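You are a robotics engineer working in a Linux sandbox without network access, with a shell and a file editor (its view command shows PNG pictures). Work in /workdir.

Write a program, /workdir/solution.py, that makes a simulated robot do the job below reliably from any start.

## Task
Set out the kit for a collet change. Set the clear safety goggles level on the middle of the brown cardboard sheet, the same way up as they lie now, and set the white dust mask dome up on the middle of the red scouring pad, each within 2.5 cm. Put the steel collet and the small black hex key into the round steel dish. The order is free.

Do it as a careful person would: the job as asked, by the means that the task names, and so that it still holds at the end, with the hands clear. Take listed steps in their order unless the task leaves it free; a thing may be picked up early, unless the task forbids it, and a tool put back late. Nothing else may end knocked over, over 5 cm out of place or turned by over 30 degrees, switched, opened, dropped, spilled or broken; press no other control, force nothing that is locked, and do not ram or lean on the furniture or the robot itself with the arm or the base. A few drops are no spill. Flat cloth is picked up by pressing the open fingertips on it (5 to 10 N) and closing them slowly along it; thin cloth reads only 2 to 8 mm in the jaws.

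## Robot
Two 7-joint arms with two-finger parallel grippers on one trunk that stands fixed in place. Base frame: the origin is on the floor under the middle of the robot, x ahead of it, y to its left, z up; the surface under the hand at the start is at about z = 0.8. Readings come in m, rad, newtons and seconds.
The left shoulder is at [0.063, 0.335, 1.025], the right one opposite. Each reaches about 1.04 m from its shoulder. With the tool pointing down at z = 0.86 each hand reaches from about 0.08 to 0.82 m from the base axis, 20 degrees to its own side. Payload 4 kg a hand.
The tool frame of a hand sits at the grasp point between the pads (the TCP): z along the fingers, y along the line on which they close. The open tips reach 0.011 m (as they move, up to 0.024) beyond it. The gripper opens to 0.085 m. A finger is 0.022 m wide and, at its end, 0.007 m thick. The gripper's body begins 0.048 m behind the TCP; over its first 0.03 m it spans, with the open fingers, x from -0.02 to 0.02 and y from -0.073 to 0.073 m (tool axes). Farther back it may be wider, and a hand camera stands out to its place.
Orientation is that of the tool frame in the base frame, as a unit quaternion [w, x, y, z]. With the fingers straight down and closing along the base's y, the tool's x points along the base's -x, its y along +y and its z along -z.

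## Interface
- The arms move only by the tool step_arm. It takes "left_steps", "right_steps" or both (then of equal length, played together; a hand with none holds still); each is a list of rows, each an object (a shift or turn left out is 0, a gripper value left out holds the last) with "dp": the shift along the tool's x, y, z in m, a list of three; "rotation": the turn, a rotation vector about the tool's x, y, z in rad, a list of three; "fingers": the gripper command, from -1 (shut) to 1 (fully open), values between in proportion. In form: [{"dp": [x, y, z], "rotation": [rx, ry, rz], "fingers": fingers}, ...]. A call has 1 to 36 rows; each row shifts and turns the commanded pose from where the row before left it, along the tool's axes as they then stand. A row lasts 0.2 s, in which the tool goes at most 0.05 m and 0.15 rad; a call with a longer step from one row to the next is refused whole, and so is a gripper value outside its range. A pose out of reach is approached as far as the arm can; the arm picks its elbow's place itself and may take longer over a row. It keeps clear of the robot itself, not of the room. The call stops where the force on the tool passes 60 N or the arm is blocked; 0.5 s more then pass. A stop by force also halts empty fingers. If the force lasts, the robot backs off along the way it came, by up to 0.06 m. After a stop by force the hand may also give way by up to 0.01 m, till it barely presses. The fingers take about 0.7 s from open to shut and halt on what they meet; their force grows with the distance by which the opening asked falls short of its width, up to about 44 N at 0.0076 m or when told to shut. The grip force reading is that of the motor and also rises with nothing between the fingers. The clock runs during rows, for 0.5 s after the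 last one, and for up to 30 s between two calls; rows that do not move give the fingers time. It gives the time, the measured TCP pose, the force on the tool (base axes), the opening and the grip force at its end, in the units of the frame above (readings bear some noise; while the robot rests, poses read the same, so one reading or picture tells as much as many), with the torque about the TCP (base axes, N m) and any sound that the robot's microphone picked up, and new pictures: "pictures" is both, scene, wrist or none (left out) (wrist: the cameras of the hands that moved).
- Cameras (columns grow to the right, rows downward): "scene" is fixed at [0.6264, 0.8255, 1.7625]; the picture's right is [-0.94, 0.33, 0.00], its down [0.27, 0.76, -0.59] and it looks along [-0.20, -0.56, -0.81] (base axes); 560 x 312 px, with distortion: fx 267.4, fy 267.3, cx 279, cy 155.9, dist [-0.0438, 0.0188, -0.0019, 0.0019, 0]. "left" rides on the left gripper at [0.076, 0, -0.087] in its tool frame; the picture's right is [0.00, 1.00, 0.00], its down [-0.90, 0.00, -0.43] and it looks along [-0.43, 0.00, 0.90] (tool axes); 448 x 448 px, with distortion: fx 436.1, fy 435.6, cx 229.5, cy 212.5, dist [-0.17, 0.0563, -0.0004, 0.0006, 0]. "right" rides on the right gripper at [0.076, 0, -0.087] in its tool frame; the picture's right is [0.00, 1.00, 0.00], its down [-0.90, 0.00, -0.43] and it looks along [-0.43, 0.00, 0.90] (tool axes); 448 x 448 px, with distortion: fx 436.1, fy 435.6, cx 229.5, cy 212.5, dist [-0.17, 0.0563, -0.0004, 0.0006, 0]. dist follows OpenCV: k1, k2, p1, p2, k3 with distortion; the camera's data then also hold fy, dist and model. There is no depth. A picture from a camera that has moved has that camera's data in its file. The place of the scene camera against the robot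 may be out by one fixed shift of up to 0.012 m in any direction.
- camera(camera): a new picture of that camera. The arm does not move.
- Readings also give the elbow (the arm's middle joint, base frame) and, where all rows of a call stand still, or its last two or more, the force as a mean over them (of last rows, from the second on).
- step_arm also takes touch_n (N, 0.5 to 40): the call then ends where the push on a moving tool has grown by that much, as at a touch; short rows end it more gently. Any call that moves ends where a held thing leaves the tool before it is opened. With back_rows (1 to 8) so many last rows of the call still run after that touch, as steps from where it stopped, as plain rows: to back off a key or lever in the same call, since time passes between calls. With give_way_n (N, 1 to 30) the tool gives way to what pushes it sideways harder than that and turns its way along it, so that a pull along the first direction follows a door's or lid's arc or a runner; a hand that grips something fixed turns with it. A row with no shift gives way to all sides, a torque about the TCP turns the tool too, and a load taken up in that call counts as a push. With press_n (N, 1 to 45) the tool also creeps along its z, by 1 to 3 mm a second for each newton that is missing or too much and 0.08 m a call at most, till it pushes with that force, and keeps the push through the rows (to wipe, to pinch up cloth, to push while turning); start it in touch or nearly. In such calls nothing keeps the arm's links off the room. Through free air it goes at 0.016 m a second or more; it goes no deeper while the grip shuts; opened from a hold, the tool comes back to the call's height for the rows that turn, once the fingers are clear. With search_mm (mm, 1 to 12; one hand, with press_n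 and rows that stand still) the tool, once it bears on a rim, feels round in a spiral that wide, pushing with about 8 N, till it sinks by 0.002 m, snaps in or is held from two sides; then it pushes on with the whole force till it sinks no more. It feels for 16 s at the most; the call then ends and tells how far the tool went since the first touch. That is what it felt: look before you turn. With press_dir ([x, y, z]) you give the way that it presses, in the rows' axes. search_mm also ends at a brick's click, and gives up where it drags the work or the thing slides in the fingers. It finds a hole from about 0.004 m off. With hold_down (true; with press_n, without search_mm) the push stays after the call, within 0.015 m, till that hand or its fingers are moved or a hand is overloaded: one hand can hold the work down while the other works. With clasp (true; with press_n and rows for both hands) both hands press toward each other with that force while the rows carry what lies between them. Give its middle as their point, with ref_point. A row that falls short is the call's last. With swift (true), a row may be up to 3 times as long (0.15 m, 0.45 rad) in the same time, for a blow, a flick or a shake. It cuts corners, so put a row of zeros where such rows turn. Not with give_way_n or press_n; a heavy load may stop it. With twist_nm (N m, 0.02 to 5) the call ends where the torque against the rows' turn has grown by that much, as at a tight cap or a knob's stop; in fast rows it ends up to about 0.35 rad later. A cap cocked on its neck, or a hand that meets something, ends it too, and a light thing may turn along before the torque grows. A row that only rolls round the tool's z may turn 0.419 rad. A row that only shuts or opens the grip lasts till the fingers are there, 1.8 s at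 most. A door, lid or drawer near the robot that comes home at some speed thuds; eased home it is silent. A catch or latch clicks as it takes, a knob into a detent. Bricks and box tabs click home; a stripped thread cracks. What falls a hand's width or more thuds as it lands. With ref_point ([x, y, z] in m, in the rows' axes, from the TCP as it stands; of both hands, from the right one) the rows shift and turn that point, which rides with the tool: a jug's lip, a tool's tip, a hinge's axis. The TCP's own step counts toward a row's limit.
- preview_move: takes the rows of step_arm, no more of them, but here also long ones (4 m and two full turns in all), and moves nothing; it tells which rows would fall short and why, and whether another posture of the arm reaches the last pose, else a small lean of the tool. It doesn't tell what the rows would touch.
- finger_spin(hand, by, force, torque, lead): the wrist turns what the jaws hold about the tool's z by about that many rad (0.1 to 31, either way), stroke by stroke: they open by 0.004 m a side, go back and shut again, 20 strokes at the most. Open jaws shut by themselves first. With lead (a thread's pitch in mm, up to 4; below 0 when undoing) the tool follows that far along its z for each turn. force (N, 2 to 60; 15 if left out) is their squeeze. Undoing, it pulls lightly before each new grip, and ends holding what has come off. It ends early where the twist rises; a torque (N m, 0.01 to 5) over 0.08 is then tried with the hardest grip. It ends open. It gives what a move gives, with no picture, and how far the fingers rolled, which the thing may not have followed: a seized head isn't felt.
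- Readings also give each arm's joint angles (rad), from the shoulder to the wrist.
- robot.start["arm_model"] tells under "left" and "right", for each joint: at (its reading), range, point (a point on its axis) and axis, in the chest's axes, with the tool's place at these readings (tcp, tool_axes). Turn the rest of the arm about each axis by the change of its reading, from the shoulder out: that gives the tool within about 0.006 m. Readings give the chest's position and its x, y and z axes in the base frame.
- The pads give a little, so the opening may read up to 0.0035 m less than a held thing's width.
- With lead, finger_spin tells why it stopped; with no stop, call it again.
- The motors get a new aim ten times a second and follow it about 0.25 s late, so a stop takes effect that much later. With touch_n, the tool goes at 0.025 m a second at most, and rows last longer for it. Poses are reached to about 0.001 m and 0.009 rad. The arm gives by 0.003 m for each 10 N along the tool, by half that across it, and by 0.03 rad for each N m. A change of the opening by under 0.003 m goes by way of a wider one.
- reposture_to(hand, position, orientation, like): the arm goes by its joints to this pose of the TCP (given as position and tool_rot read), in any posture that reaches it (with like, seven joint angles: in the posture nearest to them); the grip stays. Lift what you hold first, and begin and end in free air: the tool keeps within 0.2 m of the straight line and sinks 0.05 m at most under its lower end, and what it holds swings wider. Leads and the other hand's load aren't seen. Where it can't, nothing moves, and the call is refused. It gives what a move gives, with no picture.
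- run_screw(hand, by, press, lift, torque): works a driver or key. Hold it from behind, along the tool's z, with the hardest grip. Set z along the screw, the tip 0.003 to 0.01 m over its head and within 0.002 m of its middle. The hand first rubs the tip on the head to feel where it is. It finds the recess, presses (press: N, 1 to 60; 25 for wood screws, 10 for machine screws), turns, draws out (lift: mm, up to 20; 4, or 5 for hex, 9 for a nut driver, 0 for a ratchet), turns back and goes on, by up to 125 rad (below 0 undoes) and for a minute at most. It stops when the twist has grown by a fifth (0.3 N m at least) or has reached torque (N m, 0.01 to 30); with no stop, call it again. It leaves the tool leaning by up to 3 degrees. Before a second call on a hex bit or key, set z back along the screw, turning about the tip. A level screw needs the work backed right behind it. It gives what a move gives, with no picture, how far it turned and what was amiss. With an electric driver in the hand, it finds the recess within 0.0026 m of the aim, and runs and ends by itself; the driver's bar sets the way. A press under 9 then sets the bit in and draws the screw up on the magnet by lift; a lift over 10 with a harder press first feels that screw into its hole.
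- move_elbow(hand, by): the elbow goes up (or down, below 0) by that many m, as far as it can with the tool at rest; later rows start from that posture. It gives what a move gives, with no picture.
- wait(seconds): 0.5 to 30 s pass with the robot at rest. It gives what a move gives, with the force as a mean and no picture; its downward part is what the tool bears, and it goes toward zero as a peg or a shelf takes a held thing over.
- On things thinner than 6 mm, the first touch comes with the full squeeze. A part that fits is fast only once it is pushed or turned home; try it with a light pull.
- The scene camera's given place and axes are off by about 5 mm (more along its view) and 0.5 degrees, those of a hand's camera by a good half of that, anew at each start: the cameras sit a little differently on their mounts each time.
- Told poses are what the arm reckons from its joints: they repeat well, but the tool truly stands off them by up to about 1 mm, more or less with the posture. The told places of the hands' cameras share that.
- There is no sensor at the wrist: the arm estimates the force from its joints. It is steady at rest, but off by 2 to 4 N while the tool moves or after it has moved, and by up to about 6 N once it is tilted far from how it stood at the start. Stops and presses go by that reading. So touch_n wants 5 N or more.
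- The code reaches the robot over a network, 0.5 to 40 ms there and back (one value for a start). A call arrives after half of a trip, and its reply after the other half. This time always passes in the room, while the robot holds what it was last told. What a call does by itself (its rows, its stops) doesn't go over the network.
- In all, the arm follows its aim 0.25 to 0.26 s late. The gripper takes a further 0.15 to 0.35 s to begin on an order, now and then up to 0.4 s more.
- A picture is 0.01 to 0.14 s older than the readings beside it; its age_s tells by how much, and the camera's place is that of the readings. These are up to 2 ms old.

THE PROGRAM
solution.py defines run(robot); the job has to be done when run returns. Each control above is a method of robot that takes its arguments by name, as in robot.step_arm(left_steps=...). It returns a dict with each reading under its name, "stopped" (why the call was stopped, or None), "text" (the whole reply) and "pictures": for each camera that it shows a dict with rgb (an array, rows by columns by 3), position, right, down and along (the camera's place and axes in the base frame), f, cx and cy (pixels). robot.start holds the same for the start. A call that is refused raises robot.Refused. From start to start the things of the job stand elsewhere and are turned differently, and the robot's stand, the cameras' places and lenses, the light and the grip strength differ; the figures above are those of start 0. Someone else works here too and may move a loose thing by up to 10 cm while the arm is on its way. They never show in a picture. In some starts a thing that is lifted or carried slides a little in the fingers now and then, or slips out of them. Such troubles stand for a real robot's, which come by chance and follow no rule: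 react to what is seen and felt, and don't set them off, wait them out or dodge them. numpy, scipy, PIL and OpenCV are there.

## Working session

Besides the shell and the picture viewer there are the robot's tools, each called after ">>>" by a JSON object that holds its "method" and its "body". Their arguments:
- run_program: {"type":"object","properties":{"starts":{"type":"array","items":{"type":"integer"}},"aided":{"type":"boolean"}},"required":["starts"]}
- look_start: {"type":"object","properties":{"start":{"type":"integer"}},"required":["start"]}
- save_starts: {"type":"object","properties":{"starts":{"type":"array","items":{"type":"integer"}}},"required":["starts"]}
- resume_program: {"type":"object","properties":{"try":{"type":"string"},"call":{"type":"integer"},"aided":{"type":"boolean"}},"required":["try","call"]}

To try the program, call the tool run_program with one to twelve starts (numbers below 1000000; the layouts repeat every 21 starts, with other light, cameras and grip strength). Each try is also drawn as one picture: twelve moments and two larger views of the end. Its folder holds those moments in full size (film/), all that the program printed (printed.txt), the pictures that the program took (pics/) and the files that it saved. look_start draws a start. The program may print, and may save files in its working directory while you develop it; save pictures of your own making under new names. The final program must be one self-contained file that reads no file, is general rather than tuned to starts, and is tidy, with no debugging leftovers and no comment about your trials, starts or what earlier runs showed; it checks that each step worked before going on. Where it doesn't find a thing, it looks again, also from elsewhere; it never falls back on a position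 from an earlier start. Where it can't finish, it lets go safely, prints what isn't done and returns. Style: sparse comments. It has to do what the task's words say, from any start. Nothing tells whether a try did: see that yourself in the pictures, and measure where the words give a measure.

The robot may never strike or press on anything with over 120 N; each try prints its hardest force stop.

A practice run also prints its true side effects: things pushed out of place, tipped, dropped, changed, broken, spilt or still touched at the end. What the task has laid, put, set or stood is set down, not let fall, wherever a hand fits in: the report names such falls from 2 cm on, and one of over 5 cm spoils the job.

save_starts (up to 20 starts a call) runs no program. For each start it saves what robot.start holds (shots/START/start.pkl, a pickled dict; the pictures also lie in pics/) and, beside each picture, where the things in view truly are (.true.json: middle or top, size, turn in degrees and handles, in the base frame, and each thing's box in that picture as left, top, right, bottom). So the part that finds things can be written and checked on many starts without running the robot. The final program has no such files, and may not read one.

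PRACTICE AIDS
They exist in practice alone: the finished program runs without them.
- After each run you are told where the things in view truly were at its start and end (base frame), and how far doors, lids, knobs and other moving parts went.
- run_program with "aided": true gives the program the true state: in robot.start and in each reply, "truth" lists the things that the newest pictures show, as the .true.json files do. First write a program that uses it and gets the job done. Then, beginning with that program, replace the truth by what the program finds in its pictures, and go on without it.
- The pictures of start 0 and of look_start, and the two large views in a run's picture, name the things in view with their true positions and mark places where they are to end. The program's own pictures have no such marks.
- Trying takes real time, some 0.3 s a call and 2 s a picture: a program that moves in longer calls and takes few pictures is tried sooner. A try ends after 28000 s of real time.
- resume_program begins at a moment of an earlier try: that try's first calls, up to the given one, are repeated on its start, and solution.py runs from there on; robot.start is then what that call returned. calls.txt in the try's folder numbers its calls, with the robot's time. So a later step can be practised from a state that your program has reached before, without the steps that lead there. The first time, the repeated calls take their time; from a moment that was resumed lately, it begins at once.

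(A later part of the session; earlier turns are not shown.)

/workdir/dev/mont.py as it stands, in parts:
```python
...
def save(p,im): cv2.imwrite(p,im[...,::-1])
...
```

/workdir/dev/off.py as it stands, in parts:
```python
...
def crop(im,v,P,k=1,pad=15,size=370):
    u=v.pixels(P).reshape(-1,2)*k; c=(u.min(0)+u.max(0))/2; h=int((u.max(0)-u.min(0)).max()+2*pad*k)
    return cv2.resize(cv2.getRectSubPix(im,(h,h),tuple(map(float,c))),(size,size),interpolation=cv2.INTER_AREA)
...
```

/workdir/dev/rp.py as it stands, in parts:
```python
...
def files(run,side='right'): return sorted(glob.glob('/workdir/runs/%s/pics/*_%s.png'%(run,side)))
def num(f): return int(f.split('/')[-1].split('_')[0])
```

View /workdir/runs/023_start115/film.png

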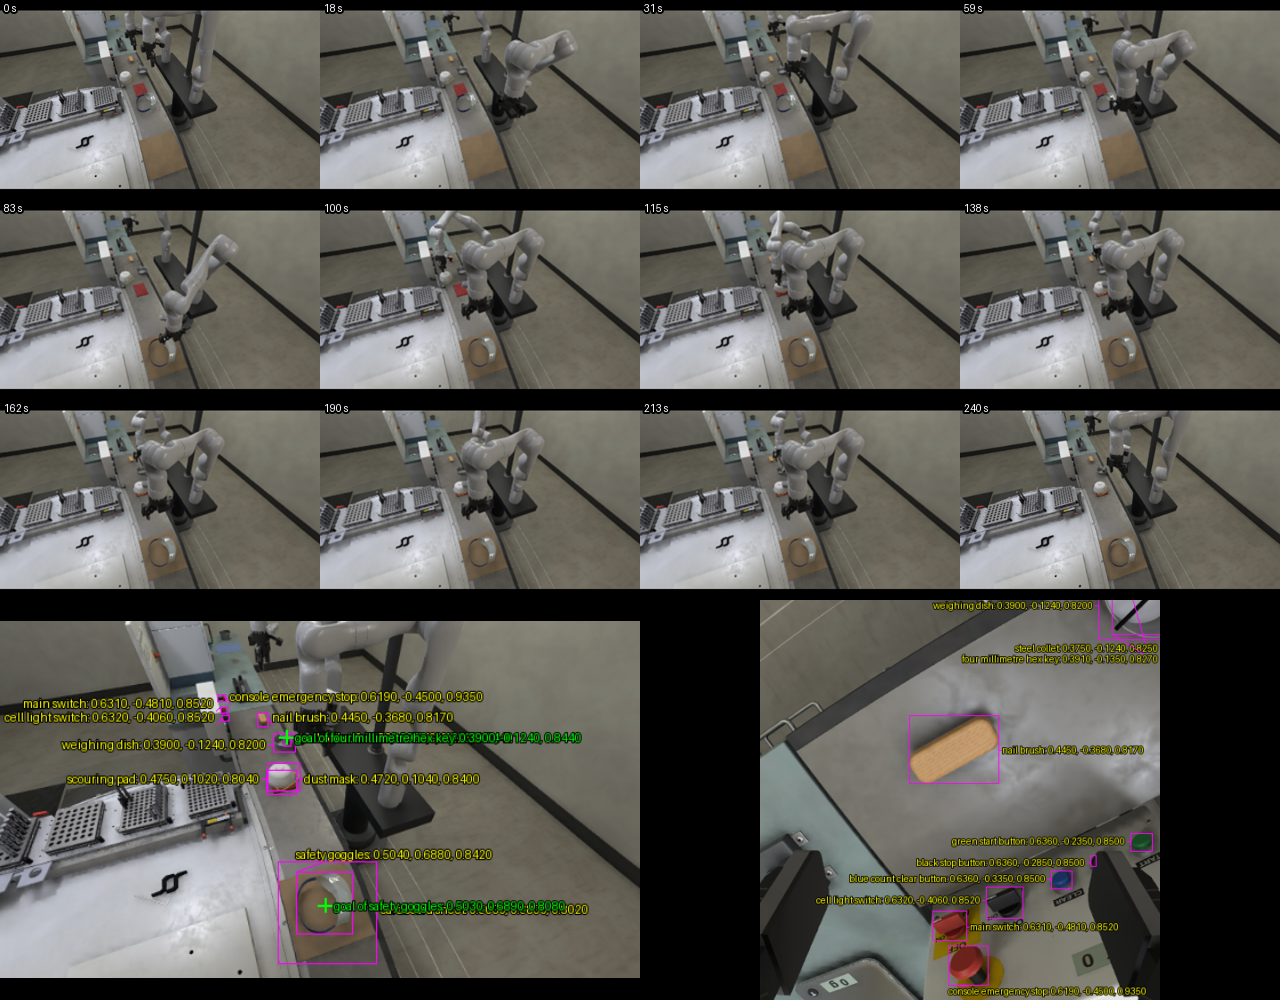

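>>> {"method": "run_program", "body": {"starts": [121,122,123,124,125,126,127,128,129,130,131,132]}}

```text
start 121: the program ran to its end; ended at 284 s after 223 calls; force stops 0; side effects: none; picture: runs/024_start121/film.png
truly, at the start (base frame, m): safety goggles middle [0.525, 0.146, 0.837], turned -90.0 degrees; cardboard sheet middle [0.54, 0.416, 0.802], turned -90.0 degrees; dust mask middle [0.563, -0.196, 0.832], turned -7.0 degrees; scouring pad middle [0.525, -0.034, 0.805], turned -90.0 degrees; steel collet middle [0.637, -0.44, 0.821], turned -161.0 degrees; weighing dish middle [0.515, -0.368, 0.82], turned 129.0 degrees; four millimetre hex key middle [0.417, -0.288, 0.802], turned 83.0 degrees; nail brush middle [0.495, -0.504, 0.817], turned -90.0 degrees; console emergency stop middle [0.669, -0.55, 0.935], slid to 0.0 (shut 0.0, open 0.008); black stop button middle [0.686, -0.385, 0.85], slid to -0.0 (shut 0.0, open 0.004); green start button middle [0.686, -0.335, 0.85], slid to -0.0 (shut 0.0, open 0.004); blue count clear button middle [0.686, -0.435, 0.85], slid to -0.0 (shut 0.0, open 0.004); cell light switch middle [0.681, -0.506, 0.852], turned to 90.0 degrees (shut 0.0, open 90.0); eighty-hole perforated plate middle [0.824, 0.056, 0.876], turned -89.0 degrees
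truly, at the end (base frame, m): safety goggles middle [0.54, 0.414, 0.842], turned -90.0 degrees; cardboard sheet middle [0.54, 0.416, 0.802], turned -90.0 degrees; dust mask middle [0.528, -0.029, 0.84], turned -8.0 degrees; scouring pad middle [0.525, -0.034, 0.804], turned -90.0 degrees; steel collet middle [0.525, -0.369, 0.825], turned -161.0 degrees; weighing dish middle [0.515, -0.368, 0.82], turned 129.0 degrees; four millimetre hex key middle [0.516, -0.357, 0.827], turned 81.0 degrees; nail brush middle [0.495, -0.504, 0.817], turned -90.0 degrees; green start button middle [0.686, -0.335, 0.85], slid to -0.0 (shut 0.0, open 0.004); console emergency stop middle [0.669, -0.55, 0.935], slid to 0.0 (shut 0.0, open 0.008); black stop button middle [0.686, -0.385, 0.85], slid to -0.0 (shut 0.0, open 0.004); blue count clear button middle [0.686, -0.435, 0.85], slid to -0.0 (shut 0.0, open 0.004); cell light switch middle [0.681, -0.506, 0.852], turned to 90.0 degrees (shut 0.0, open 90.0)
truly, parts that move: console emergency stop slides from 0 (shut) to 8 (open) mm: 0 at the start, 0 to 0 on the way, 0 at the end; black stop button slides from 0 (shut) to 4 (open) mm: -0 at the start, -0 to -0 on the way, -0 at the end; green start button slides from 0 (shut) to 4 (open) mm: -0 at the start, -0 to -0 on the way, -0 at the end; blue count clear button slides from 0 (shut) to 4 (open) mm: -0 at the start, -0 to -0 on the way, -0 at the end; cell light switch turns from 0 (shut) to 90 (open) degrees: 90 at the start, 90 to 90 on the way, 90 at the end; main switch turns from 0 (shut) to 90 (open) degrees: 90 at the start, 90 to 90 on the way, 90 at the end; jaws drawer slides from 0 (shut) to 420 (open) mm: 0 at the start, 0 to 0 on the way, 0 at the end; collets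 drawer slides from 0 (shut) to 420 (open) mm: 0 at the start, 0 to 0 on the way, 0 at the end
the key isn't seen where it was

start 122: the program ran to its end; ended at 259 s after 207 calls; force stops 0; side effects: none; picture: runs/024_start122/film.png
truly, at the start (base frame, m): safety goggles middle [0.425, 0.145, 0.837], turned -90.0 degrees; cardboard sheet middle [0.44, 0.415, 0.802], turned -90.0 degrees; dust mask middle [0.385, -0.193, 0.832], turned -85.0 degrees; scouring pad middle [0.425, -0.035, 0.805], turned -90.0 degrees; steel collet middle [0.434, -0.378, 0.821], turned 6.0 degrees; weighing dish middle [0.5, -0.569, 0.82], turned -85.0 degrees; four millimetre hex key middle [0.44, -0.302, 0.802], turned -160.0 degrees; eighty-hole perforated plate middle [0.724, 0.056, 0.876], turned -89.0 degrees; console emergency stop middle [0.569, -0.55, 0.935], slid to 0.0 (shut 0.0, open 0.008); green start button middle [0.586, -0.335, 0.85], slid to -0.0 (shut 0.0, open 0.004); black stop button middle [0.586, -0.385, 0.85], slid to -0.0 (shut 0.0, open 0.004); blue count clear button middle [0.586, -0.435, 0.85], slid to -0.0 (shut 0.0, open 0.004); nail brush middle [0.395, -0.505, 0.817], turned -90.0 degrees; cell light switch middle [0.581, -0.506, 0.852], turned to 90.0 degrees (shut 0.0, open 90.0); thin carbide rod middle [0.886, -0.009, 0.907], turned -154.0 degrees; thin carbide rod middle [0.886, 0.008, 0.907], turned 169.0 degrees
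truly, at the end (base frame, m): safety goggles middle [0.441, 0.412, 0.842], turned -91.0 degrees; cardboard sheet middle [0.44, 0.415, 0.802], turned -90.0 degrees; dust mask middle [0.432, -0.034, 0.84], turned -85.0 degrees; scouring pad middle [0.425, -0.035, 0.804], turned -90.0 degrees; steel collet middle [0.514, -0.563, 0.825], turned -39.0 degrees; weighing dish middle [0.5, -0.569, 0.82], turned -85.0 degrees; four millimetre hex key middle [0.5, -0.557, 0.827], turned 109.0 degrees; green start button middle [0.586, -0.335, 0.85], slid to -0.0 (shut 0.0, open 0.004); black stop button middle [0.586, -0.385, 0.85], slid to -0.0 (shut 0.0, open 0.004); console emergency stop middle [0.569, -0.55, 0.935], slid to 0.0 (shut 0.0, open 0.008); blue count clear button middle [0.586, -0.435, 0.85], slid to -0.0 (shut 0.0, open 0.004); nail brush middle [0.395, -0.505, 0.817], turned -90.0 degrees; cell light switch middle [0.581, -0.506, 0.852], turned to 90.0 degrees (shut 0.0, open 90.0); main switch middle [0.581, -0.581, 0.852], turned to 90.0 degrees (shut 0.0, open 90.0); jaws drawer middle [0.502, 0.285, 0.687], slid to 0.0 (shut 0.0, open 0.42)
truly, parts that move: console emergency stop slides from 0 (shut) to 8 (open) mm: 0 at the start, 0 to 0 on the way, 0 at the end; green start button slides from 0 (shut) to 4 (open) mm: -0 at the start, -0 to -0 on the way, -0 at the end; black stop button slides from 0 (shut) to 4 (open) mm: -0 at the start, -0 to -0 on the way, -0 at the end; blue count clear button slides from 0 (shut) to 4 (open) mm: -0 at the start, -0 to -0 on the way, -0 at the end; cell light switch turns from 0 (shut) to 90 (open) degrees: 90 at the start, 90 to 90 on the way, 90 at the end; main switch turns from 0 (shut) to 90 (open) degrees: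 90 at the start, 90 to 90 on the way, 90 at the end; jaws drawer slides from 0 (shut) to 420 (open) mm: 0 at the start, 0 to 0 on the way, 0 at the end; collets drawer slides from 0 (shut) to 420 (open) mm: 0 at the start, 0 to 0 on the way, 0 at the end

start 123: the program ran to its end; ended at 274 s after 228 calls; force stops 0; side effects: none; picture: runs/024_start123/film.png
truly, at the start (base frame, m): safety goggles middle [0.525, 0.233, 0.837], turned -90.0 degrees; cardboard sheet middle [0.497, 0.593, 0.802], turned -92.0 degrees; dust mask middle [0.439, -0.107, 0.832], turned -90.0 degrees; scouring pad middle [0.485, 0.052, 0.805], turned -96.0 degrees; steel collet middle [0.586, -0.056, 0.821], turned -141.0 degrees; weighing dish middle [0.626, -0.395, 0.82], turned -117.0 degrees; four millimetre hex key middle [0.412, -0.337, 0.802], turned 78.0 degrees; nail brush middle [0.495, -0.417, 0.817], turned -90.0 degrees; green start button middle [0.686, -0.285, 0.85], slid to -0.0 (shut 0.0, open 0.004); black stop button middle [0.686, -0.335, 0.85], slid to -0.0 (shut 0.0, open 0.004); console emergency stop middle [0.669, -0.5, 0.935], slid to 0.0 (shut 0.0, open 0.008); blue count clear button middle [0.686, -0.385, 0.85], slid to -0.0 (shut 0.0, open 0.004)
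truly, at the end (base frame, m): safety goggles middle [0.499, 0.589, 0.842], turned -91.0 degrees; cardboard sheet middle [0.497, 0.593, 0.802], turned -92.0 degrees; dust mask middle [0.491, 0.052, 0.84], turned -90.0 degrees; scouring pad middle [0.485, 0.052, 0.804], turned -96.0 degrees; steel collet middle [0.634, -0.404, 0.825], turned 160.0 degrees; weighing dish middle [0.626, -0.395, 0.82], turned -117.0 degrees; four millimetre hex key middle [0.633, -0.385, 0.827], turned 60.0 degrees; nail brush middle [0.495, -0.417, 0.817], turned -90.0 degrees; console emergency stop middle [0.669, -0.5, 0.935], slid to 0.0 (shut 0.0, open 0.008); black stop button middle [0.686, -0.335, 0.85], slid to -0.0 (shut 0.0, open 0.004); blue count clear button middle [0.686, -0.385, 0.85], slid to -0.0 (shut 0.0, open 0.004); cell light switch middle [0.681, -0.456, 0.852], turned to 90.0 degrees (shut 0.0, open 90.0); main switch middle [0.681, -0.531, 0.852], turned to 90.0 degrees (shut 0.0, open 90.0)
truly, parts that move: green start button slides from 0 (shut) to 4 (open) mm: -0 at the start, -0 to -0 on the way, -0 at the end; black stop button slides from 0 (shut) to 4 (open) mm: -0 at the start, -0 to -0 on the way, -0 at the end; console emergency stop slides from 0 (shut) to 8 (open) mm: 0 at the start, 0 to 0 on the way, 0 at the end; blue count clear button slides from 0 (shut) to 4 (open) mm: -0 at the start, -0 to -0 on the way, -0 at the end; cell light switch turns from 0 (shut) to 90 (open) degrees: 90 at the start, 90 to 90 on the way, 90 at the end; main switch turns from 0 (shut) to 90 (open) degrees: 90 at the start, 90 to 90 on the way, 90 at the end; jaws drawer slides from 0 (shut) to 420 (open) mm: 0 at the start, 0 to 0 on the way, 0 at the end; collets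 drawer slides from 0 (shut) to 420 (open) mm: 0 at the start, 0 to 0 on the way, 0 at the end
the fingers don't hold the key

start 124: the program ran to its end; ended at 265 s after 224 calls; force stops 0; side effects: none; picture: runs/024_start124/film.png
truly, at the start (base frame, m): safety goggles middle [0.475, 0.29, 0.837], turned -90.0 degrees; cardboard sheet middle [0.455, 0.533, 0.802], turned -17.0 degrees; dust mask middle [0.475, -0.05, 0.832], turned -90.0 degrees; scouring pad middle [0.475, 0.11, 0.805], turned -90.0 degrees; steel collet middle [0.6, -0.085, 0.821], turned -97.0 degrees; weighing dish middle [0.542, -0.285, 0.82], turned 83.0 degrees; four millimetre hex key middle [0.381, -0.18, 0.802], turned 104.0 degrees; nail brush middle [0.445, -0.36, 0.817], turned -90.0 degrees; green start button middle [0.636, -0.235, 0.85], slid to -0.0 (shut 0.0, open 0.004); black stop button middle [0.636, -0.285, 0.85], slid to -0.0 (shut 0.0, open 0.004); console emergency stop middle [0.619, -0.45, 0.935], slid to 0.0 (shut 0.0, open 0.008); cell light switch middle [0.632, -0.406, 0.852], turned to 90.0 degrees (shut 0.0, open 90.0); eighty-hole perforated plate middle [0.774, 0.156, 0.876], turned -89.0 degrees
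truly, at the end (base frame, m): safety goggles middle [0.455, 0.533, 0.842], turned -94.0 degrees; cardboard sheet middle [0.455, 0.533, 0.802], turned -17.0 degrees; dust mask middle [0.478, 0.113, 0.84], turned -89.0 degrees; scouring pad middle [0.475, 0.11, 0.804], turned -90.0 degrees; steel collet middle [0.549, -0.279, 0.825], turned -112.0 degrees; weighing dish middle [0.542, -0.285, 0.82], turned 83.0 degrees; four millimetre hex key middle [0.538, -0.276, 0.827], turned 110.0 degrees; nail brush middle [0.445, -0.36, 0.817], turned -90.0 degrees; console emergency stop middle [0.619, -0.45, 0.935], slid to 0.0 (shut 0.0, open 0.008); blue count clear button middle [0.636, -0.335, 0.85], slid to -0.0 (shut 0.0, open 0.004); black stop button middle [0.636, -0.285, 0.85], slid to -0.0 (shut 0.0, open 0.004); cell light switch middle [0.632, -0.406, 0.852], turned to 90.0 degrees (shut 0.0, open 90.0); green start button middle [0.636, -0.235, 0.85], slid to -0.0 (shut 0.0, open 0.004); main switch middle [0.632, -0.481, 0.852], turned to 90.0 degrees (shut 0.0, open 90.0)
truly, parts that move: green start button slides from 0 (shut) to 4 (open) mm: -0 at the start, -0 to -0 on the way, -0 at the end; black stop button slides from 0 (shut) to 4 (open) mm: -0 at the start, -0 to -0 on the way, -0 at the end; console emergency stop slides from 0 (shut) to 8 (open) mm: 0 at the start, 0 to 0 on the way, 0 at the end; cell light switch turns from 0 (shut) to 90 (open) degrees: 90 at the start, 90 to 90 on the way, 90 at the end; blue count clear button slides from 0 (shut) to 4 (open) mm: -0 at the start, -0 to -0 on the way, -0 at the end; main switch turns from 0 (shut) to 90 (open) degrees: 90 at the start, 90 to 90 on the way, 90 at the end; jaws drawer slides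 from 0 (shut) to 420 (open) mm: 0 at the start, 0 to 0 on the way, 0 at the end; collets drawer slides from 0 (shut) to 420 (open) mm: 0 at the start, 0 to 0 on the way, 0 at the end
the fingers don't hold the key

start 125: the program ran to its end; ended at 266 s after 223 calls; force stops 0; side effects: none; picture: runs/024_start125/film.png
truly, at the start (base frame, m): safety goggles middle [0.546, 0.202, 0.837], turned 2.0 degrees; cardboard sheet middle [0.527, 0.447, 0.802], turned 99.0 degrees; dust mask middle [0.566, -0.154, 0.832], turned -146.0 degrees; scouring pad middle [0.525, 0.032, 0.805], turned -90.0 degrees; steel collet middle [0.569, -0.459, 0.821], turned -94.0 degrees; weighing dish middle [0.623, -0.339, 0.82], turned -99.0 degrees; four millimetre hex key middle [0.47, -0.291, 0.802], turned 147.0 degrees; nail brush middle [0.495, -0.438, 0.817], turned -90.0 degrees; console emergency stop middle [0.669, -0.5, 0.935], slid to 0.0 (shut 0.0, open 0.008); black stop button middle [0.686, -0.335, 0.85], slid to -0.0 (shut 0.0, open 0.004); blue count clear button middle [0.686, -0.385, 0.85], slid to -0.0 (shut 0.0, open 0.004); green start button middle [0.686, -0.285, 0.85], slid to -0.0 (shut 0.0, open 0.004); cell light switch middle [0.681, -0.456, 0.852], turned to 90.0 degrees (shut 0.0, open 90.0); eighty-hole perforated plate middle [0.824, 0.106, 0.876], turned -89.0 degrees
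truly, at the end (base frame, m): safety goggles middle [0.524, 0.445, 0.842], turned 32.0 degrees; cardboard sheet middle [0.527, 0.447, 0.802], turned 99.0 degrees; dust mask middle [0.528, 0.031, 0.84], turned -145.0 degrees; scouring pad middle [0.525, 0.032, 0.804], turned -90.0 degrees; steel collet middle [0.627, -0.347, 0.825], turned -109.0 degrees; weighing dish middle [0.623, -0.339, 0.82], turned -99.0 degrees; four millimetre hex key middle [0.624, -0.329, 0.827], turned 80.0 degrees; nail brush middle [0.495, -0.438, 0.817], turned -90.0 degrees; console emergency stop middle [0.669, -0.5, 0.935], slid to 0.0 (shut 0.0, open 0.008); black stop button middle [0.686, -0.335, 0.85], slid to -0.0 (shut 0.0, open 0.004); blue count clear button middle [0.686, -0.385, 0.85], slid to -0.0 (shut 0.0, open 0.004); cell light switch middle [0.681, -0.456, 0.852], turned to 90.0 degrees (shut 0.0, open 90.0); main switch middle [0.681, -0.531, 0.852], turned to 90.0 degrees (shut 0.0, open 90.0)
truly, parts that move: console emergency stop slides from 0 (shut) to 8 (open) mm: 0 at the start, 0 to 0 on the way, 0 at the end; black stop button slides from 0 (shut) to 4 (open) mm: -0 at the start, -0 to -0 on the way, -0 at the end; blue count clear button slides from 0 (shut) to 4 (open) mm: -0 at the start, -0 to -0 on the way, -0 at the end; green start button slides from 0 (shut) to 4 (open) mm: -0 at the start, -0 to -0 on the way, -0 at the end; cell light switch turns from 0 (shut) to 90 (open) degrees: 90 at the start, 90 to 90 on the way, 90 at the end; main switch turns from 0 (shut) to 90 (open) degrees: 90 at the start, 90 to 90 on the way, 90 at the end; jaws drawer slides from 0 (shut) to 420 (open) mm: 0 at the start, 0 to 0 on the way, 0 at the end; collets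 drawer slides from 0 (shut) to 420 (open) mm: 0 at the start, 0 to 0 on the way, 0 at the end
the key isn't seen where it was

start 126: the program ran to its end; ended at 234 s after 202 calls; force stops 0; side effects: none; picture: runs/024_start126/film.png
truly, at the start (base frame, m): safety goggles middle [0.491, 0.182, 0.837], turned -95.0 degrees; cardboard sheet middle [0.516, 0.558, 0.802], turned 169.0 degrees; dust mask middle [0.447, -0.125, 0.832], turned -88.0 degrees; scouring pad middle [0.522, 0.013, 0.805], turned -10.0 degrees; steel collet middle [0.629, -0.112, 0.821], turned 44.0 degrees; weighing dish middle [0.613, -0.377, 0.82], turned -150.0 degrees; four millimetre hex key middle [0.475, -0.228, 0.802], turned 3.0 degrees; nail brush middle [0.495, -0.444, 0.817], turned -90.0 degrees; green start button middle [0.686, -0.285, 0.85], slid to -0.0 (shut 0.0, open 0.004); black stop button middle [0.686, -0.335, 0.85], slid to -0.0 (shut 0.0, open 0.004); blue count clear button middle [0.686, -0.385, 0.85], slid to -0.0 (shut 0.0, open 0.004); console emergency stop middle [0.669, -0.5, 0.935], slid to 0.0 (shut 0.0, open 0.008); eighty-hole perforated plate middle [0.824, 0.106, 0.876], turned -89.0 degrees
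truly, at the end (base frame, m): safety goggles middle [0.515, 0.558, 0.842], turned -94.0 degrees; cardboard sheet middle [0.516, 0.558, 0.802], turned 169.0 degrees; dust mask middle [0.523, 0.014, 0.84], turned -87.0 degrees; scouring pad middle [0.522, 0.013, 0.804], turned -10.0 degrees; steel collet middle [0.608, -0.381, 0.825], turned 29.0 degrees; weighing dish middle [0.613, -0.377, 0.82], turned -150.0 degrees; four millimetre hex key middle [0.623, -0.383, 0.827], turned -40.0 degrees; nail brush middle [0.495, -0.444, 0.817], turned -90.0 degrees; console emergency stop middle [0.669, -0.5, 0.935], slid to 0.0 (shut 0.0, open 0.008); black stop button middle [0.686, -0.335, 0.85], slid to -0.0 (shut 0.0, open 0.004); blue count clear button middle [0.686, -0.385, 0.85], slid to -0.0 (shut 0.0, open 0.004); cell light switch middle [0.682, -0.456, 0.852], turned to 90.0 degrees (shut 0.0, open 90.0); main switch middle [0.682, -0.531, 0.852], turned to 90.0 degrees (shut 0.0, open 90.0)
truly, parts that move: green start button slides from 0 (shut) to 4 (open) mm: -0 at the start, -0 to -0 on the way, -0 at the end; black stop button slides from 0 (shut) to 4 (open) mm: -0 at the start, -0 to -0 on the way, -0 at the end; blue count clear button slides from 0 (shut) to 4 (open) mm: -0 at the start, -0 to -0 on the way, -0 at the end; console emergency stop slides from 0 (shut) to 8 (open) mm: 0 at the start, 0 to 0 on the way, 0 at the end; cell light switch turns from 0 (shut) to 90 (open) degrees: 90 at the start, 90 to 90 on the way, 90 at the end; main switch turns from 0 (shut) to 90 (open) degrees: 90 at the start, 90 to 90 on the way, 90 at the end; jaws drawer slides from 0 (shut) to 420 (open) mm: 0 at the start, 0 to 0 on the way, 0 at the end; collets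 drawer slides from 0 (shut) to 420 (open) mm: 0 at the start, 0 to 0 on the way, 0 at the end

start 127: the program ran to its end; ended at 258 s after 202 calls; force stops 0; side effects: none; picture: runs/024_start127/film.png
truly, at the start (base frame, m): safety goggles middle [0.58, 0.14, 0.837], turned -79.0 degrees; cardboard sheet middle [0.52, 0.424, 0.802], turned 82.0 degrees; dust mask middle [0.525, -0.226, 0.832], turned -90.0 degrees; scouring pad middle [0.574, -0.058, 0.805], turned 156.0 degrees; steel collet middle [0.634, -0.308, 0.821], turned 49.0 degrees; weighing dish middle [0.628, -0.463, 0.82], turned -171.0 degrees; four millimetre hex key middle [0.418, -0.349, 0.802], turned 77.0 degrees; console emergency stop middle [0.669, -0.5, 0.935], slid to 0.0 (shut 0.0, open 0.008); nail brush middle [0.495, -0.536, 0.817], turned -90.0 degrees; cell light switch middle [0.681, -0.456, 0.852], turned to 90.0 degrees (shut 0.0, open 90.0); blue count clear button middle [0.686, -0.385, 0.85], slid to -0.0 (shut 0.0, open 0.004); main switch middle [0.681, -0.531, 0.852], turned to 90.0 degrees (shut 0.0, open 90.0); black stop button middle [0.686, -0.335, 0.85], slid to -0.0 (shut 0.0, open 0.004); green start button middle [0.686, -0.285, 0.85], slid to -0.0 (shut 0.0, open 0.004)
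truly, at the end (base frame, m): safety goggles middle [0.52, 0.42, 0.842], turned -80.0 degrees; cardboard sheet middle [0.52, 0.424, 0.802], turned 82.0 degrees; dust mask middle [0.576, -0.056, 0.84], turned -90.0 degrees; scouring pad middle [0.575, -0.057, 0.804], turned 156.0 degrees; steel collet middle [0.636, -0.466, 0.825], turned 49.0 degrees; weighing dish middle [0.628, -0.463, 0.82], turned -171.0 degrees; four millimetre hex key middle [0.631, -0.451, 0.827], turned 80.0 degrees; console emergency stop middle [0.669, -0.5, 0.935], slid to 0.0 (shut 0.0, open 0.008); nail brush middle [0.495, -0.536, 0.817], turned -90.0 degrees; black stop button middle [0.686, -0.335, 0.85], slid to -0.0 (shut 0.0, open 0.004); blue count clear button middle [0.686, -0.385, 0.85], slid to -0.0 (shut 0.0, open 0.004); cell light switch middle [0.681, -0.456, 0.852], turned to 90.0 degrees (shut 0.0, open 90.0); main switch middle [0.681, -0.531, 0.852], turned to 90.0 degrees (shut 0.0, open 90.0)
truly, parts that move: console emergency stop slides from 0 (shut) to 8 (open) mm: 0 at the start, 0 to 0 on the way, 0 at the end; cell light switch turns from 0 (shut) to 90 (open) degrees: 90 at the start, 90 to 90 on the way, 90 at the end; blue count clear button slides from 0 (shut) to 4 (open) mm: -0 at the start, -0 to -0 on the way, -0 at the end; main switch turns from 0 (shut) to 90 (open) degrees: 90 at the start, 90 to 90 on the way, 90 at the end; black stop button slides from 0 (shut) to 4 (open) mm: -0 at the start, -0 to -0 on the way, -0 at the end; green start button slides from 0 (shut) to 4 (open) mm: -0 at the start, -0 to -0 on the way, -0 at the end; jaws drawer slides from 0 (shut) to 420 (open) mm: 0 at the start, 0 to 0 on the way, 0 at the end; collets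 drawer slides from 0 (shut) to 420 (open) mm: 0 at the start, 0 to 0 on the way, 0 at the end

start 128: the program ran to its end; ended at 230 s after 202 calls; force stops 0; side effects: none; picture: runs/024_start128/film.png
truly, at the start (base frame, m): safety goggles middle [0.475, 0.294, 0.837], turned -90.0 degrees; cardboard sheet middle [0.453, 0.596, 0.802], turned -96.0 degrees; dust mask middle [0.4, -0.13, 0.832], turned -94.0 degrees; scouring pad middle [0.418, 0.114, 0.805], turned -24.0 degrees; steel collet middle [0.577, -0.108, 0.821], turned 162.0 degrees; weighing dish middle [0.565, -0.371, 0.82], turned 99.0 degrees; four millimetre hex key middle [0.393, -0.276, 0.802], turned -87.0 degrees; nail brush middle [0.445, -0.356, 0.817], turned -90.0 degrees; green start button middle [0.636, -0.235, 0.85], slid to -0.0 (shut 0.0, open 0.004); black stop button middle [0.636, -0.285, 0.85], slid to -0.0 (shut 0.0, open 0.004); console emergency stop middle [0.619, -0.45, 0.935], slid to 0.0 (shut 0.0, open 0.008); blue count clear button middle [0.636, -0.335, 0.85], slid to -0.0 (shut 0.0, open 0.004); main switch middle [0.631, -0.481, 0.852], turned to 90.0 degrees (shut 0.0, open 90.0); eighty-hole perforated plate middle [0.774, 0.156, 0.876], turned -89.0 degrees
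truly, at the end (base frame, m): safety goggles middle [0.455, 0.598, 0.842], turned -90.0 degrees; cardboard sheet middle [0.453, 0.596, 0.802], turned -96.0 degrees; dust mask middle [0.419, 0.116, 0.84], turned -93.0 degrees; scouring pad middle [0.418, 0.114, 0.804], turned -24.0 degrees; steel collet middle [0.557, -0.366, 0.825], turned 162.0 degrees; weighing dish middle [0.565, -0.371, 0.82], turned 99.0 degrees; four millimetre hex key middle [0.565, -0.385, 0.828], turned -90.0 degrees; nail brush middle [0.445, -0.356, 0.817], turned -90.0 degrees; console emergency stop middle [0.619, -0.45, 0.935], slid to 0.0 (shut 0.0, open 0.008); blue count clear button middle [0.636, -0.335, 0.85], slid to -0.0 (shut 0.0, open 0.004); black stop button middle [0.636, -0.285, 0.85], slid to -0.0 (shut 0.0, open 0.004); cell light switch middle [0.632, -0.406, 0.852], turned to 90.0 degrees (shut 0.0, open 90.0); green start button middle [0.636, -0.235, 0.85], slid to -0.0 (shut 0.0, open 0.004); main switch middle [0.631, -0.481, 0.852], turned to 90.0 degrees (shut 0.0, open 90.0)
truly, parts that move: green start button slides from 0 (shut) to 4 (open) mm: -0 at the start, -0 to -0 on the way, -0 at the end; black stop button slides from 0 (shut) to 4 (open) mm: -0 at the start, -0 to -0 on the way, -0 at the end; console emergency stop slides from 0 (shut) to 8 (open) mm: 0 at the start, 0 to 0 on the way, 0 at the end; blue count clear button slides from 0 (shut) to 4 (open) mm: -0 at the start, -0 to -0 on the way, -0 at the end; main switch turns from 0 (shut) to 90 (open) degrees: 90 at the start, 90 to 90 on the way, 90 at the end; cell light switch turns from 0 (shut) to 90 (open) degrees: 90 at the start, 90 to 90 on the way, 90 at the end; jaws drawer slides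 from 0 (shut) to 420 (open) mm: 0 at the start, 0 to 0 on the way, 0 at the end; collets drawer slides from 0 (shut) to 420 (open) mm: 0 at the start, 0 to 0 on the way, 0 at the end

start 129: the program ran to its end; ended at 232 s after 201 calls; force stops 0; side effects: none; picture: runs/024_start129/film.png
truly, at the start (base frame, m): safety goggles middle [0.518, 0.145, 0.837], turned 94.0 degrees; cardboard sheet middle [0.547, 0.491, 0.802], turned -90.0 degrees; dust mask middle [0.601, -0.175, 0.832], turned 77.0 degrees; scouring pad middle [0.516, -0.026, 0.805], turned -12.0 degrees; steel collet middle [0.593, -0.478, 0.821], turned -171.0 degrees; weighing dish middle [0.545, -0.393, 0.82], turned -90.0 degrees; four millimetre hex key middle [0.438, -0.272, 0.79], turned -8.0 degrees; nail brush middle [0.495, -0.483, 0.817], turned -90.0 degrees; green start button middle [0.686, -0.335, 0.85], slid to -0.0 (shut 0.0, open 0.004); black stop button middle [0.686, -0.385, 0.85], slid to -0.0 (shut 0.0, open 0.004); blue count clear button middle [0.686, -0.435, 0.85], slid to -0.0 (shut 0.0, open 0.004); console emergency stop middle [0.669, -0.55, 0.935], slid to 0.0 (shut 0.0, open 0.008)
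truly, at the end (base frame, m): safety goggles middle [0.549, 0.488, 0.842], turned 96.0 degrees; cardboard sheet middle [0.547, 0.491, 0.802], turned -90.0 degrees; dust mask middle [0.514, -0.025, 0.84], turned 78.0 degrees; scouring pad middle [0.516, -0.026, 0.804], turned -12.0 degrees; steel collet middle [0.542, -0.402, 0.825], turned 114.0 degrees; weighing dish middle [0.545, -0.393, 0.82], turned -90.0 degrees; four millimetre hex key middle [0.564, -0.386, 0.826], turned -20.0 degrees; nail brush middle [0.495, -0.483, 0.817], turned -90.0 degrees; green start button middle [0.686, -0.335, 0.85], slid to -0.0 (shut 0.0, open 0.004); console emergency stop middle [0.669, -0.55, 0.935], slid to 0.0 (shut 0.0, open 0.008); black stop button middle [0.686, -0.385, 0.85], slid to -0.0 (shut 0.0, open 0.004); blue count clear button middle [0.686, -0.435, 0.85], slid to -0.0 (shut 0.0, open 0.004); cell light switch middle [0.681, -0.506, 0.852], turned to 90.0 degrees (shut 0.0, open 90.0)
truly, parts that move: green start button slides from 0 (shut) to 4 (open) mm: -0 at the start, -0 to -0 on the way, -0 at the end; black stop button slides from 0 (shut) to 4 (open) mm: -0 at the start, -0 to -0 on the way, -0 at the end; blue count clear button slides from 0 (shut) to 4 (open) mm: -0 at the start, -0 to -0 on the way, -0 at the end; console emergency stop slides from 0 (shut) to 8 (open) mm: 0 at the start, 0 to 0 on the way, 0 at the end; cell light switch turns from 0 (shut) to 90 (open) degrees: 90 at the start, 90 to 90 on the way, 90 at the end; main switch turns from 0 (shut) to 90 (open) degrees: 90 at the start, 90 to 90 on the way, 90 at the end; jaws drawer slides from 0 (shut) to 420 (open) mm: 0 at the start, 0 to 0 on the way, 0 at the end; collets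 drawer slides from 0 (shut) to 420 (open) mm: 0 at the start, 0 to 0 on the way, 0 at the end

start 130: the program ran to its end; ended at 297 s after 256 calls; force stops 0; side effects: none; picture: runs/024_start130/film.png
truly, at the start (base frame, m): safety goggles middle [0.475, 0.168, 0.837], turned -90.0 degrees; cardboard sheet middle [0.49, 0.438, 0.802], turned -90.0 degrees; dust mask middle [0.475, -0.172, 0.832], turned -90.0 degrees; scouring pad middle [0.532, -0.013, 0.805], turned -104.0 degrees; steel collet middle [0.525, -0.307, 0.821], turned -3.0 degrees; weighing dish middle [0.561, -0.46, 0.82], turned 159.0 degrees; four millimetre hex key middle [0.426, -0.28, 0.802], turned -5.0 degrees; green start button middle [0.636, -0.335, 0.85], slid to -0.0 (shut 0.0, open 0.004); black stop button middle [0.636, -0.385, 0.85], slid to -0.0 (shut 0.0, open 0.004); nail brush middle [0.445, -0.482, 0.817], turned -90.0 degrees; blue count clear button middle [0.636, -0.435, 0.85], slid to -0.0 (shut 0.0, open 0.004); console emergency stop middle [0.619, -0.55, 0.935], slid to 0.0 (shut 0.0, open 0.008); cell light switch middle [0.631, -0.506, 0.852], turned to 90.0 degrees (shut 0.0, open 90.0); eighty-hole perforated plate middle [0.774, 0.056, 0.876], turned -89.0 degrees
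truly, at the end (base frame, m): safety goggles middle [0.488, 0.438, 0.842], turned -92.0 degrees; cardboard sheet middle [0.49, 0.438, 0.802], turned -90.0 degrees; dust mask middle [0.531, -0.018, 0.84], turned -90.0 degrees; scouring pad middle [0.529, -0.019, 0.804], turned -104.0 degrees; steel collet middle [0.563, -0.469, 0.825], turned -2.0 degrees; weighing dish middle [0.561, -0.46, 0.82], turned 159.0 degrees; four millimetre hex key middle [0.568, -0.451, 0.827], turned 50.0 degrees; nail brush middle [0.445, -0.482, 0.817], turned -90.0 degrees; green start button middle [0.636, -0.335, 0.85], slid to -0.0 (shut 0.0, open 0.004); console emergency stop middle [0.619, -0.55, 0.935], slid to 0.0 (shut 0.0, open 0.008); black stop button middle [0.636, -0.385, 0.85], slid to -0.0 (shut 0.0, open 0.004); blue count clear button middle [0.636, -0.435, 0.85], slid to -0.0 (shut 0.0, open 0.004); cell light switch middle [0.631, -0.506, 0.852], turned to 90.0 degrees (shut 0.0, open 90.0); main switch middle [0.631, -0.581, 0.852], turned to 90.0 degrees (shut 0.0, open 90.0)
truly, parts that move: green start button slides from 0 (shut) to 4 (open) mm: -0 at the start, -0 to -0 on the way, -0 at the end; black stop button slides from 0 (shut) to 4 (open) mm: -0 at the start, -0 to -0 on the way, -0 at the end; blue count clear button slides from 0 (shut) to 4 (open) mm: -0 at the start, -0 to -0 on the way, -0 at the end; console emergency stop slides from 0 (shut) to 8 (open) mm: 0 at the start, 0 to 0 on the way, 0 at the end; cell light switch turns from 0 (shut) to 90 (open) degrees: 90 at the start, 90 to 90 on the way, 90 at the end; main switch turns from 0 (shut) to 90 (open) degrees: 90 at the start, 90 to 90 on the way, 90 at the end; jaws drawer slides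 from 0 (shut) to 420 (open) mm: 0 at the start, 0 to 0 on the way, 0 at the end; collets drawer slides from 0 (shut) to 420 (open) mm: 0 at the start, 0 to 0 on the way, 0 at the end
the right hand stopped in row 11 (right hand): the held thing left the tool; the commanded pose is now the measured one
the right hand stopped in row 15 (right hand): the held thing left the tool; the commanded pose is now the measured one

start 131: the program ran to its end; ended at 242 s after 202 calls; force stops 0; side effects: none; picture: runs/024_start131/film.png
truly, at the start (base frame, m): safety goggles middle [0.525, 0.236, 0.837], turned -90.0 degrees; cardboard sheet middle [0.529, 0.621, 0.802], turned -4.0 degrees; dust mask middle [0.444, -0.15, 0.832], turned -89.0 degrees; scouring pad middle [0.525, 0.056, 0.805], turned -90.0 degrees; steel collet middle [0.658, -0.107, 0.821], turned 109.0 degrees; weighing dish middle [0.608, -0.446, 0.82], turned 83.0 degrees; four millimetre hex key middle [0.429, -0.284, 0.802], turned -123.0 degrees; nail brush middle [0.495, -0.414, 0.817], turned -90.0 degrees; green start button middle [0.686, -0.285, 0.85], slid to -0.0 (shut 0.0, open 0.004); black stop button middle [0.686, -0.335, 0.85], slid to -0.0 (shut 0.0, open 0.004); blue count clear button middle [0.686, -0.385, 0.85], slid to -0.0 (shut 0.0, open 0.004); console emergency stop middle [0.669, -0.5, 0.935], slid to 0.0 (shut 0.0, open 0.008); cell light switch middle [0.681, -0.456, 0.852], turned to 90.0 degrees (shut 0.0, open 90.0); eighty-hole perforated plate middle [0.824, 0.106, 0.876], turned -89.0 degrees
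truly, at the end (base frame, m): safety goggles middle [0.529, 0.62, 0.842], turned -94.0 degrees; cardboard sheet middle [0.529, 0.621, 0.802], turned -4.0 degrees; dust mask middle [0.527, 0.058, 0.84], turned -88.0 degrees; scouring pad middle [0.525, 0.056, 0.804], turned -90.0 degrees; steel collet middle [0.596, -0.442, 0.825], turned 64.0 degrees; weighing dish middle [0.608, -0.446, 0.82], turned 83.0 degrees; four millimetre hex key middle [0.61, -0.458, 0.827], turned -80.0 degrees; nail brush middle [0.495, -0.414, 0.817], turned -90.0 degrees; console emergency stop middle [0.669, -0.5, 0.935], slid to 0.0 (shut 0.0, open 0.008); black stop button middle [0.686, -0.335, 0.85], slid to -0.0 (shut 0.0, open 0.004); blue count clear button middle [0.686, -0.385, 0.85], slid to -0.0 (shut 0.0, open 0.004); cell light switch middle [0.681, -0.456, 0.852], turned to 90.0 degrees (shut 0.0, open 90.0); main switch middle [0.681, -0.531, 0.852], turned to 90.0 degrees (shut 0.0, open 90.0)
truly, parts that move: green start button slides from 0 (shut) to 4 (open) mm: -0 at the start, -0 to -0 on the way, -0 at the end; black stop button slides from 0 (shut) to 4 (open) mm: -0 at the start, -0 to -0 on the way, -0 at the end; blue count clear button slides from 0 (shut) to 4 (open) mm: -0 at the start, -0 to -0 on the way, -0 at the end; console emergency stop slides from 0 (shut) to 8 (open) mm: 0 at the start, 0 to 0 on the way, 0 at the end; cell light switch turns from 0 (shut) to 90 (open) degrees: 90 at the start, 90 to 90 on the way, 90 at the end; main switch turns from 0 (shut) to 90 (open) degrees: 90 at the start, 90 to 90 on the way, 90 at the end; jaws drawer slides from 0 (shut) to 420 (open) mm: 0 at the start, 0 to 0 on the way, 0 at the end; collets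 drawer slides from 0 (shut) to 420 (open) mm: 0 at the start, 0 to 0 on the way, 0 at the end

start 132: the program ran to its end; ended at 261 s after 236 calls; force stops 0; side effects: none; picture: runs/024_start132/film.png
truly, at the start (base frame, m): safety goggles middle [0.419, 0.245, 0.837], turned 20.0 degrees; cardboard sheet middle [0.439, 0.494, 0.802], turned -2.0 degrees; dust mask middle [0.538, -0.177, 0.832], turned 107.0 degrees; scouring pad middle [0.462, 0.029, 0.805], turned 77.0 degrees; steel collet middle [0.592, -0.056, 0.821], turned 64.0 degrees; weighing dish middle [0.574, -0.331, 0.82], turned 0.0 degrees; four millimetre hex key middle [0.401, -0.194, 0.802], turned 28.0 degrees; green start button middle [0.636, -0.285, 0.85], slid to -0.0 (shut 0.0, open 0.004); black stop button middle [0.636, -0.335, 0.85], slid to -0.0 (shut 0.0, open 0.004); nail brush middle [0.445, -0.429, 0.817], turned -90.0 degrees; eighty-hole perforated plate middle [0.774, 0.106, 0.876], turned -89.0 degrees; console emergency stop middle [0.619, -0.5, 0.935], slid to 0.0 (shut 0.0, open 0.008); cell light switch middle [0.631, -0.456, 0.852], turned to 90.0 degrees (shut 0.0, open 90.0); jaws drawer middle [0.552, 0.335, 0.687], slid to 0.0 (shut 0.0, open 0.42)
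truly, at the end (base frame, m): safety goggles middle [0.441, 0.495, 0.842], turned 34.0 degrees; cardboard sheet middle [0.439, 0.494, 0.802], turned -2.0 degrees; dust mask middle [0.459, 0.03, 0.84], turned 106.0 degrees; scouring pad middle [0.462, 0.029, 0.804], turned 77.0 degrees; steel collet middle [0.581, -0.337, 0.825], turned 52.0 degrees; weighing dish middle [0.574, -0.331, 0.82], turned 0.0 degrees; four millimetre hex key middle [0.58, -0.32, 0.827], turned 60.0 degrees; nail brush middle [0.445, -0.429, 0.817], turned -90.0 degrees; console emergency stop middle [0.619, -0.5, 0.935], slid to 0.0 (shut 0.0, open 0.008); black stop button middle [0.636, -0.335, 0.85], slid to -0.0 (shut 0.0, open 0.004); green start button middle [0.636, -0.285, 0.85], slid to -0.0 (shut 0.0, open 0.004); blue count clear button middle [0.636, -0.385, 0.85], slid to -0.0 (shut 0.0, open 0.004); cell light switch middle [0.631, -0.456, 0.852], turned to 90.0 degrees (shut 0.0, open 90.0); main switch middle [0.631, -0.531, 0.852], turned to 90.0 degrees (shut 0.0, open 90.0)
truly, parts that move: green start button slides from 0 (shut) to 4 (open) mm: -0 at the start, -0 to -0 on the way, -0 at the end; black stop button slides from 0 (shut) to 4 (open) mm: -0 at the start, -0 to -0 on the way, -0 at the end; console emergency stop slides from 0 (shut) to 8 (open) mm: 0 at the start, 0 to 0 on the way, 0 at the end; cell light switch turns from 0 (shut) to 90 (open) degrees: 90 at the start, 90 to 90 on the way, 90 at the end; jaws drawer slides from 0 (shut) to 420 (open) mm: 0 at the start, 0 to 0 on the way, 0 at the end; blue count clear button slides from 0 (shut) to 4 (open) mm: -0 at the start, -0 to -0 on the way, -0 at the end; main switch turns from 0 (shut)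 to 90 (open) degrees: 90 at the start, 90 to 90 on the way, 90 at the end; collets drawer slides from 0 (shut) to 420 (open) mm: 0 at the start, 0 to 0 on the way, 0 at the end
the right hand stopped in row 10 (right hand): the held thing left the tool; the commanded pose is now the measured one
```

```bash
cd /workdir; cat dev/rp.py; ls runs/024_start130/pics | head -5; ls runs/024_start130/pics | tail -30; for s in 121 122 123 124 125 126 127 128 129 130 131 132; do echo "== $s"; cat runs/024_start$s/printed.txt; done; head -5 runs/024_start130/calls.txt | cut -c1-250
```

```text
import sys,json,glob
from clean import *
from PIL import Image
def pic(f):
    d=json.load(open(f[:-4]+'.json')); d['rgb']=np.array(Image.open(f).convert('RGB')); return d
def files(run,side='right'): return sorted(glob.glob('/workdir/runs/%s/pics/*_%s.png'%(run,side)))
def num(f): return int(f.split('/')[-1].split('_')[0])
000_left.json
000_left.png
000_right.json
000_right.png
000_scene.json
246_right.json
246_right.png
250_right.json
250_right.png
252_right.json
252_right.png
255_right.json
255_right.png
257_right.json
257_right.png
260_right.json
260_right.png
262_right.json
262_right.png
265_right.json
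265_right.png
267_right.json
267_right.png
270_right.json
270_right.png
272_right.json
272_right.png
276_right.json
276_right.png
279_right.json
279_right.png
282_left.json
282_left.png
285_left.json
285_left.png
== 121
the key isn't seen where it was
== 122
== 123
the fingers don't hold the key
== 124
the fingers don't hold the key
== 125
the key isn't seen where it was
== 126
== 127
== 128
== 129
== 130
the right hand stopped in row 11 (right hand): the held thing left the tool; the commanded pose is now the measured one
the right hand stopped in row 15 (right hand): the held thing left the tool; the commanded pose is now the measured one
== 131
== 132
the right hand stopped in row 10 (right hand): the held thing left the tool; the commanded pose is now the measured one
1 1.2 s step_arm
2 5.8 s reposture_to
3 6.8 s step_arm
4 8.4 s reposture_to
5 9.2 s step_arm
```

```bash
cd /workdir/dev; cat > m24.py <<'E'
from rp import *
from PIL import ImageDraw
tiles=[]
for s in range(121,133):
    r=files('024_start%d'%s); l=files('024_start%d'%s,'left')
    row=[r[-5],r[-2],l[-1]]
    for f in row:
        im=Image.open(f).convert('RGB').crop((60,40,400,380)).resize((210,210)); ImageDraw.Draw(im).text((3,3),'%d %d'%(s,num(f)),fill='yellow'); tiles.append(im)
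W=6; out=Image.new('RGB',(W*210,210*len(tiles)//W))
for i,t in enumerate(tiles): out.paste(t,(i%W*210,i//W*210))
out.save('/tmp/m24.png')
E
python m24.py
```

```text
(no output)
```

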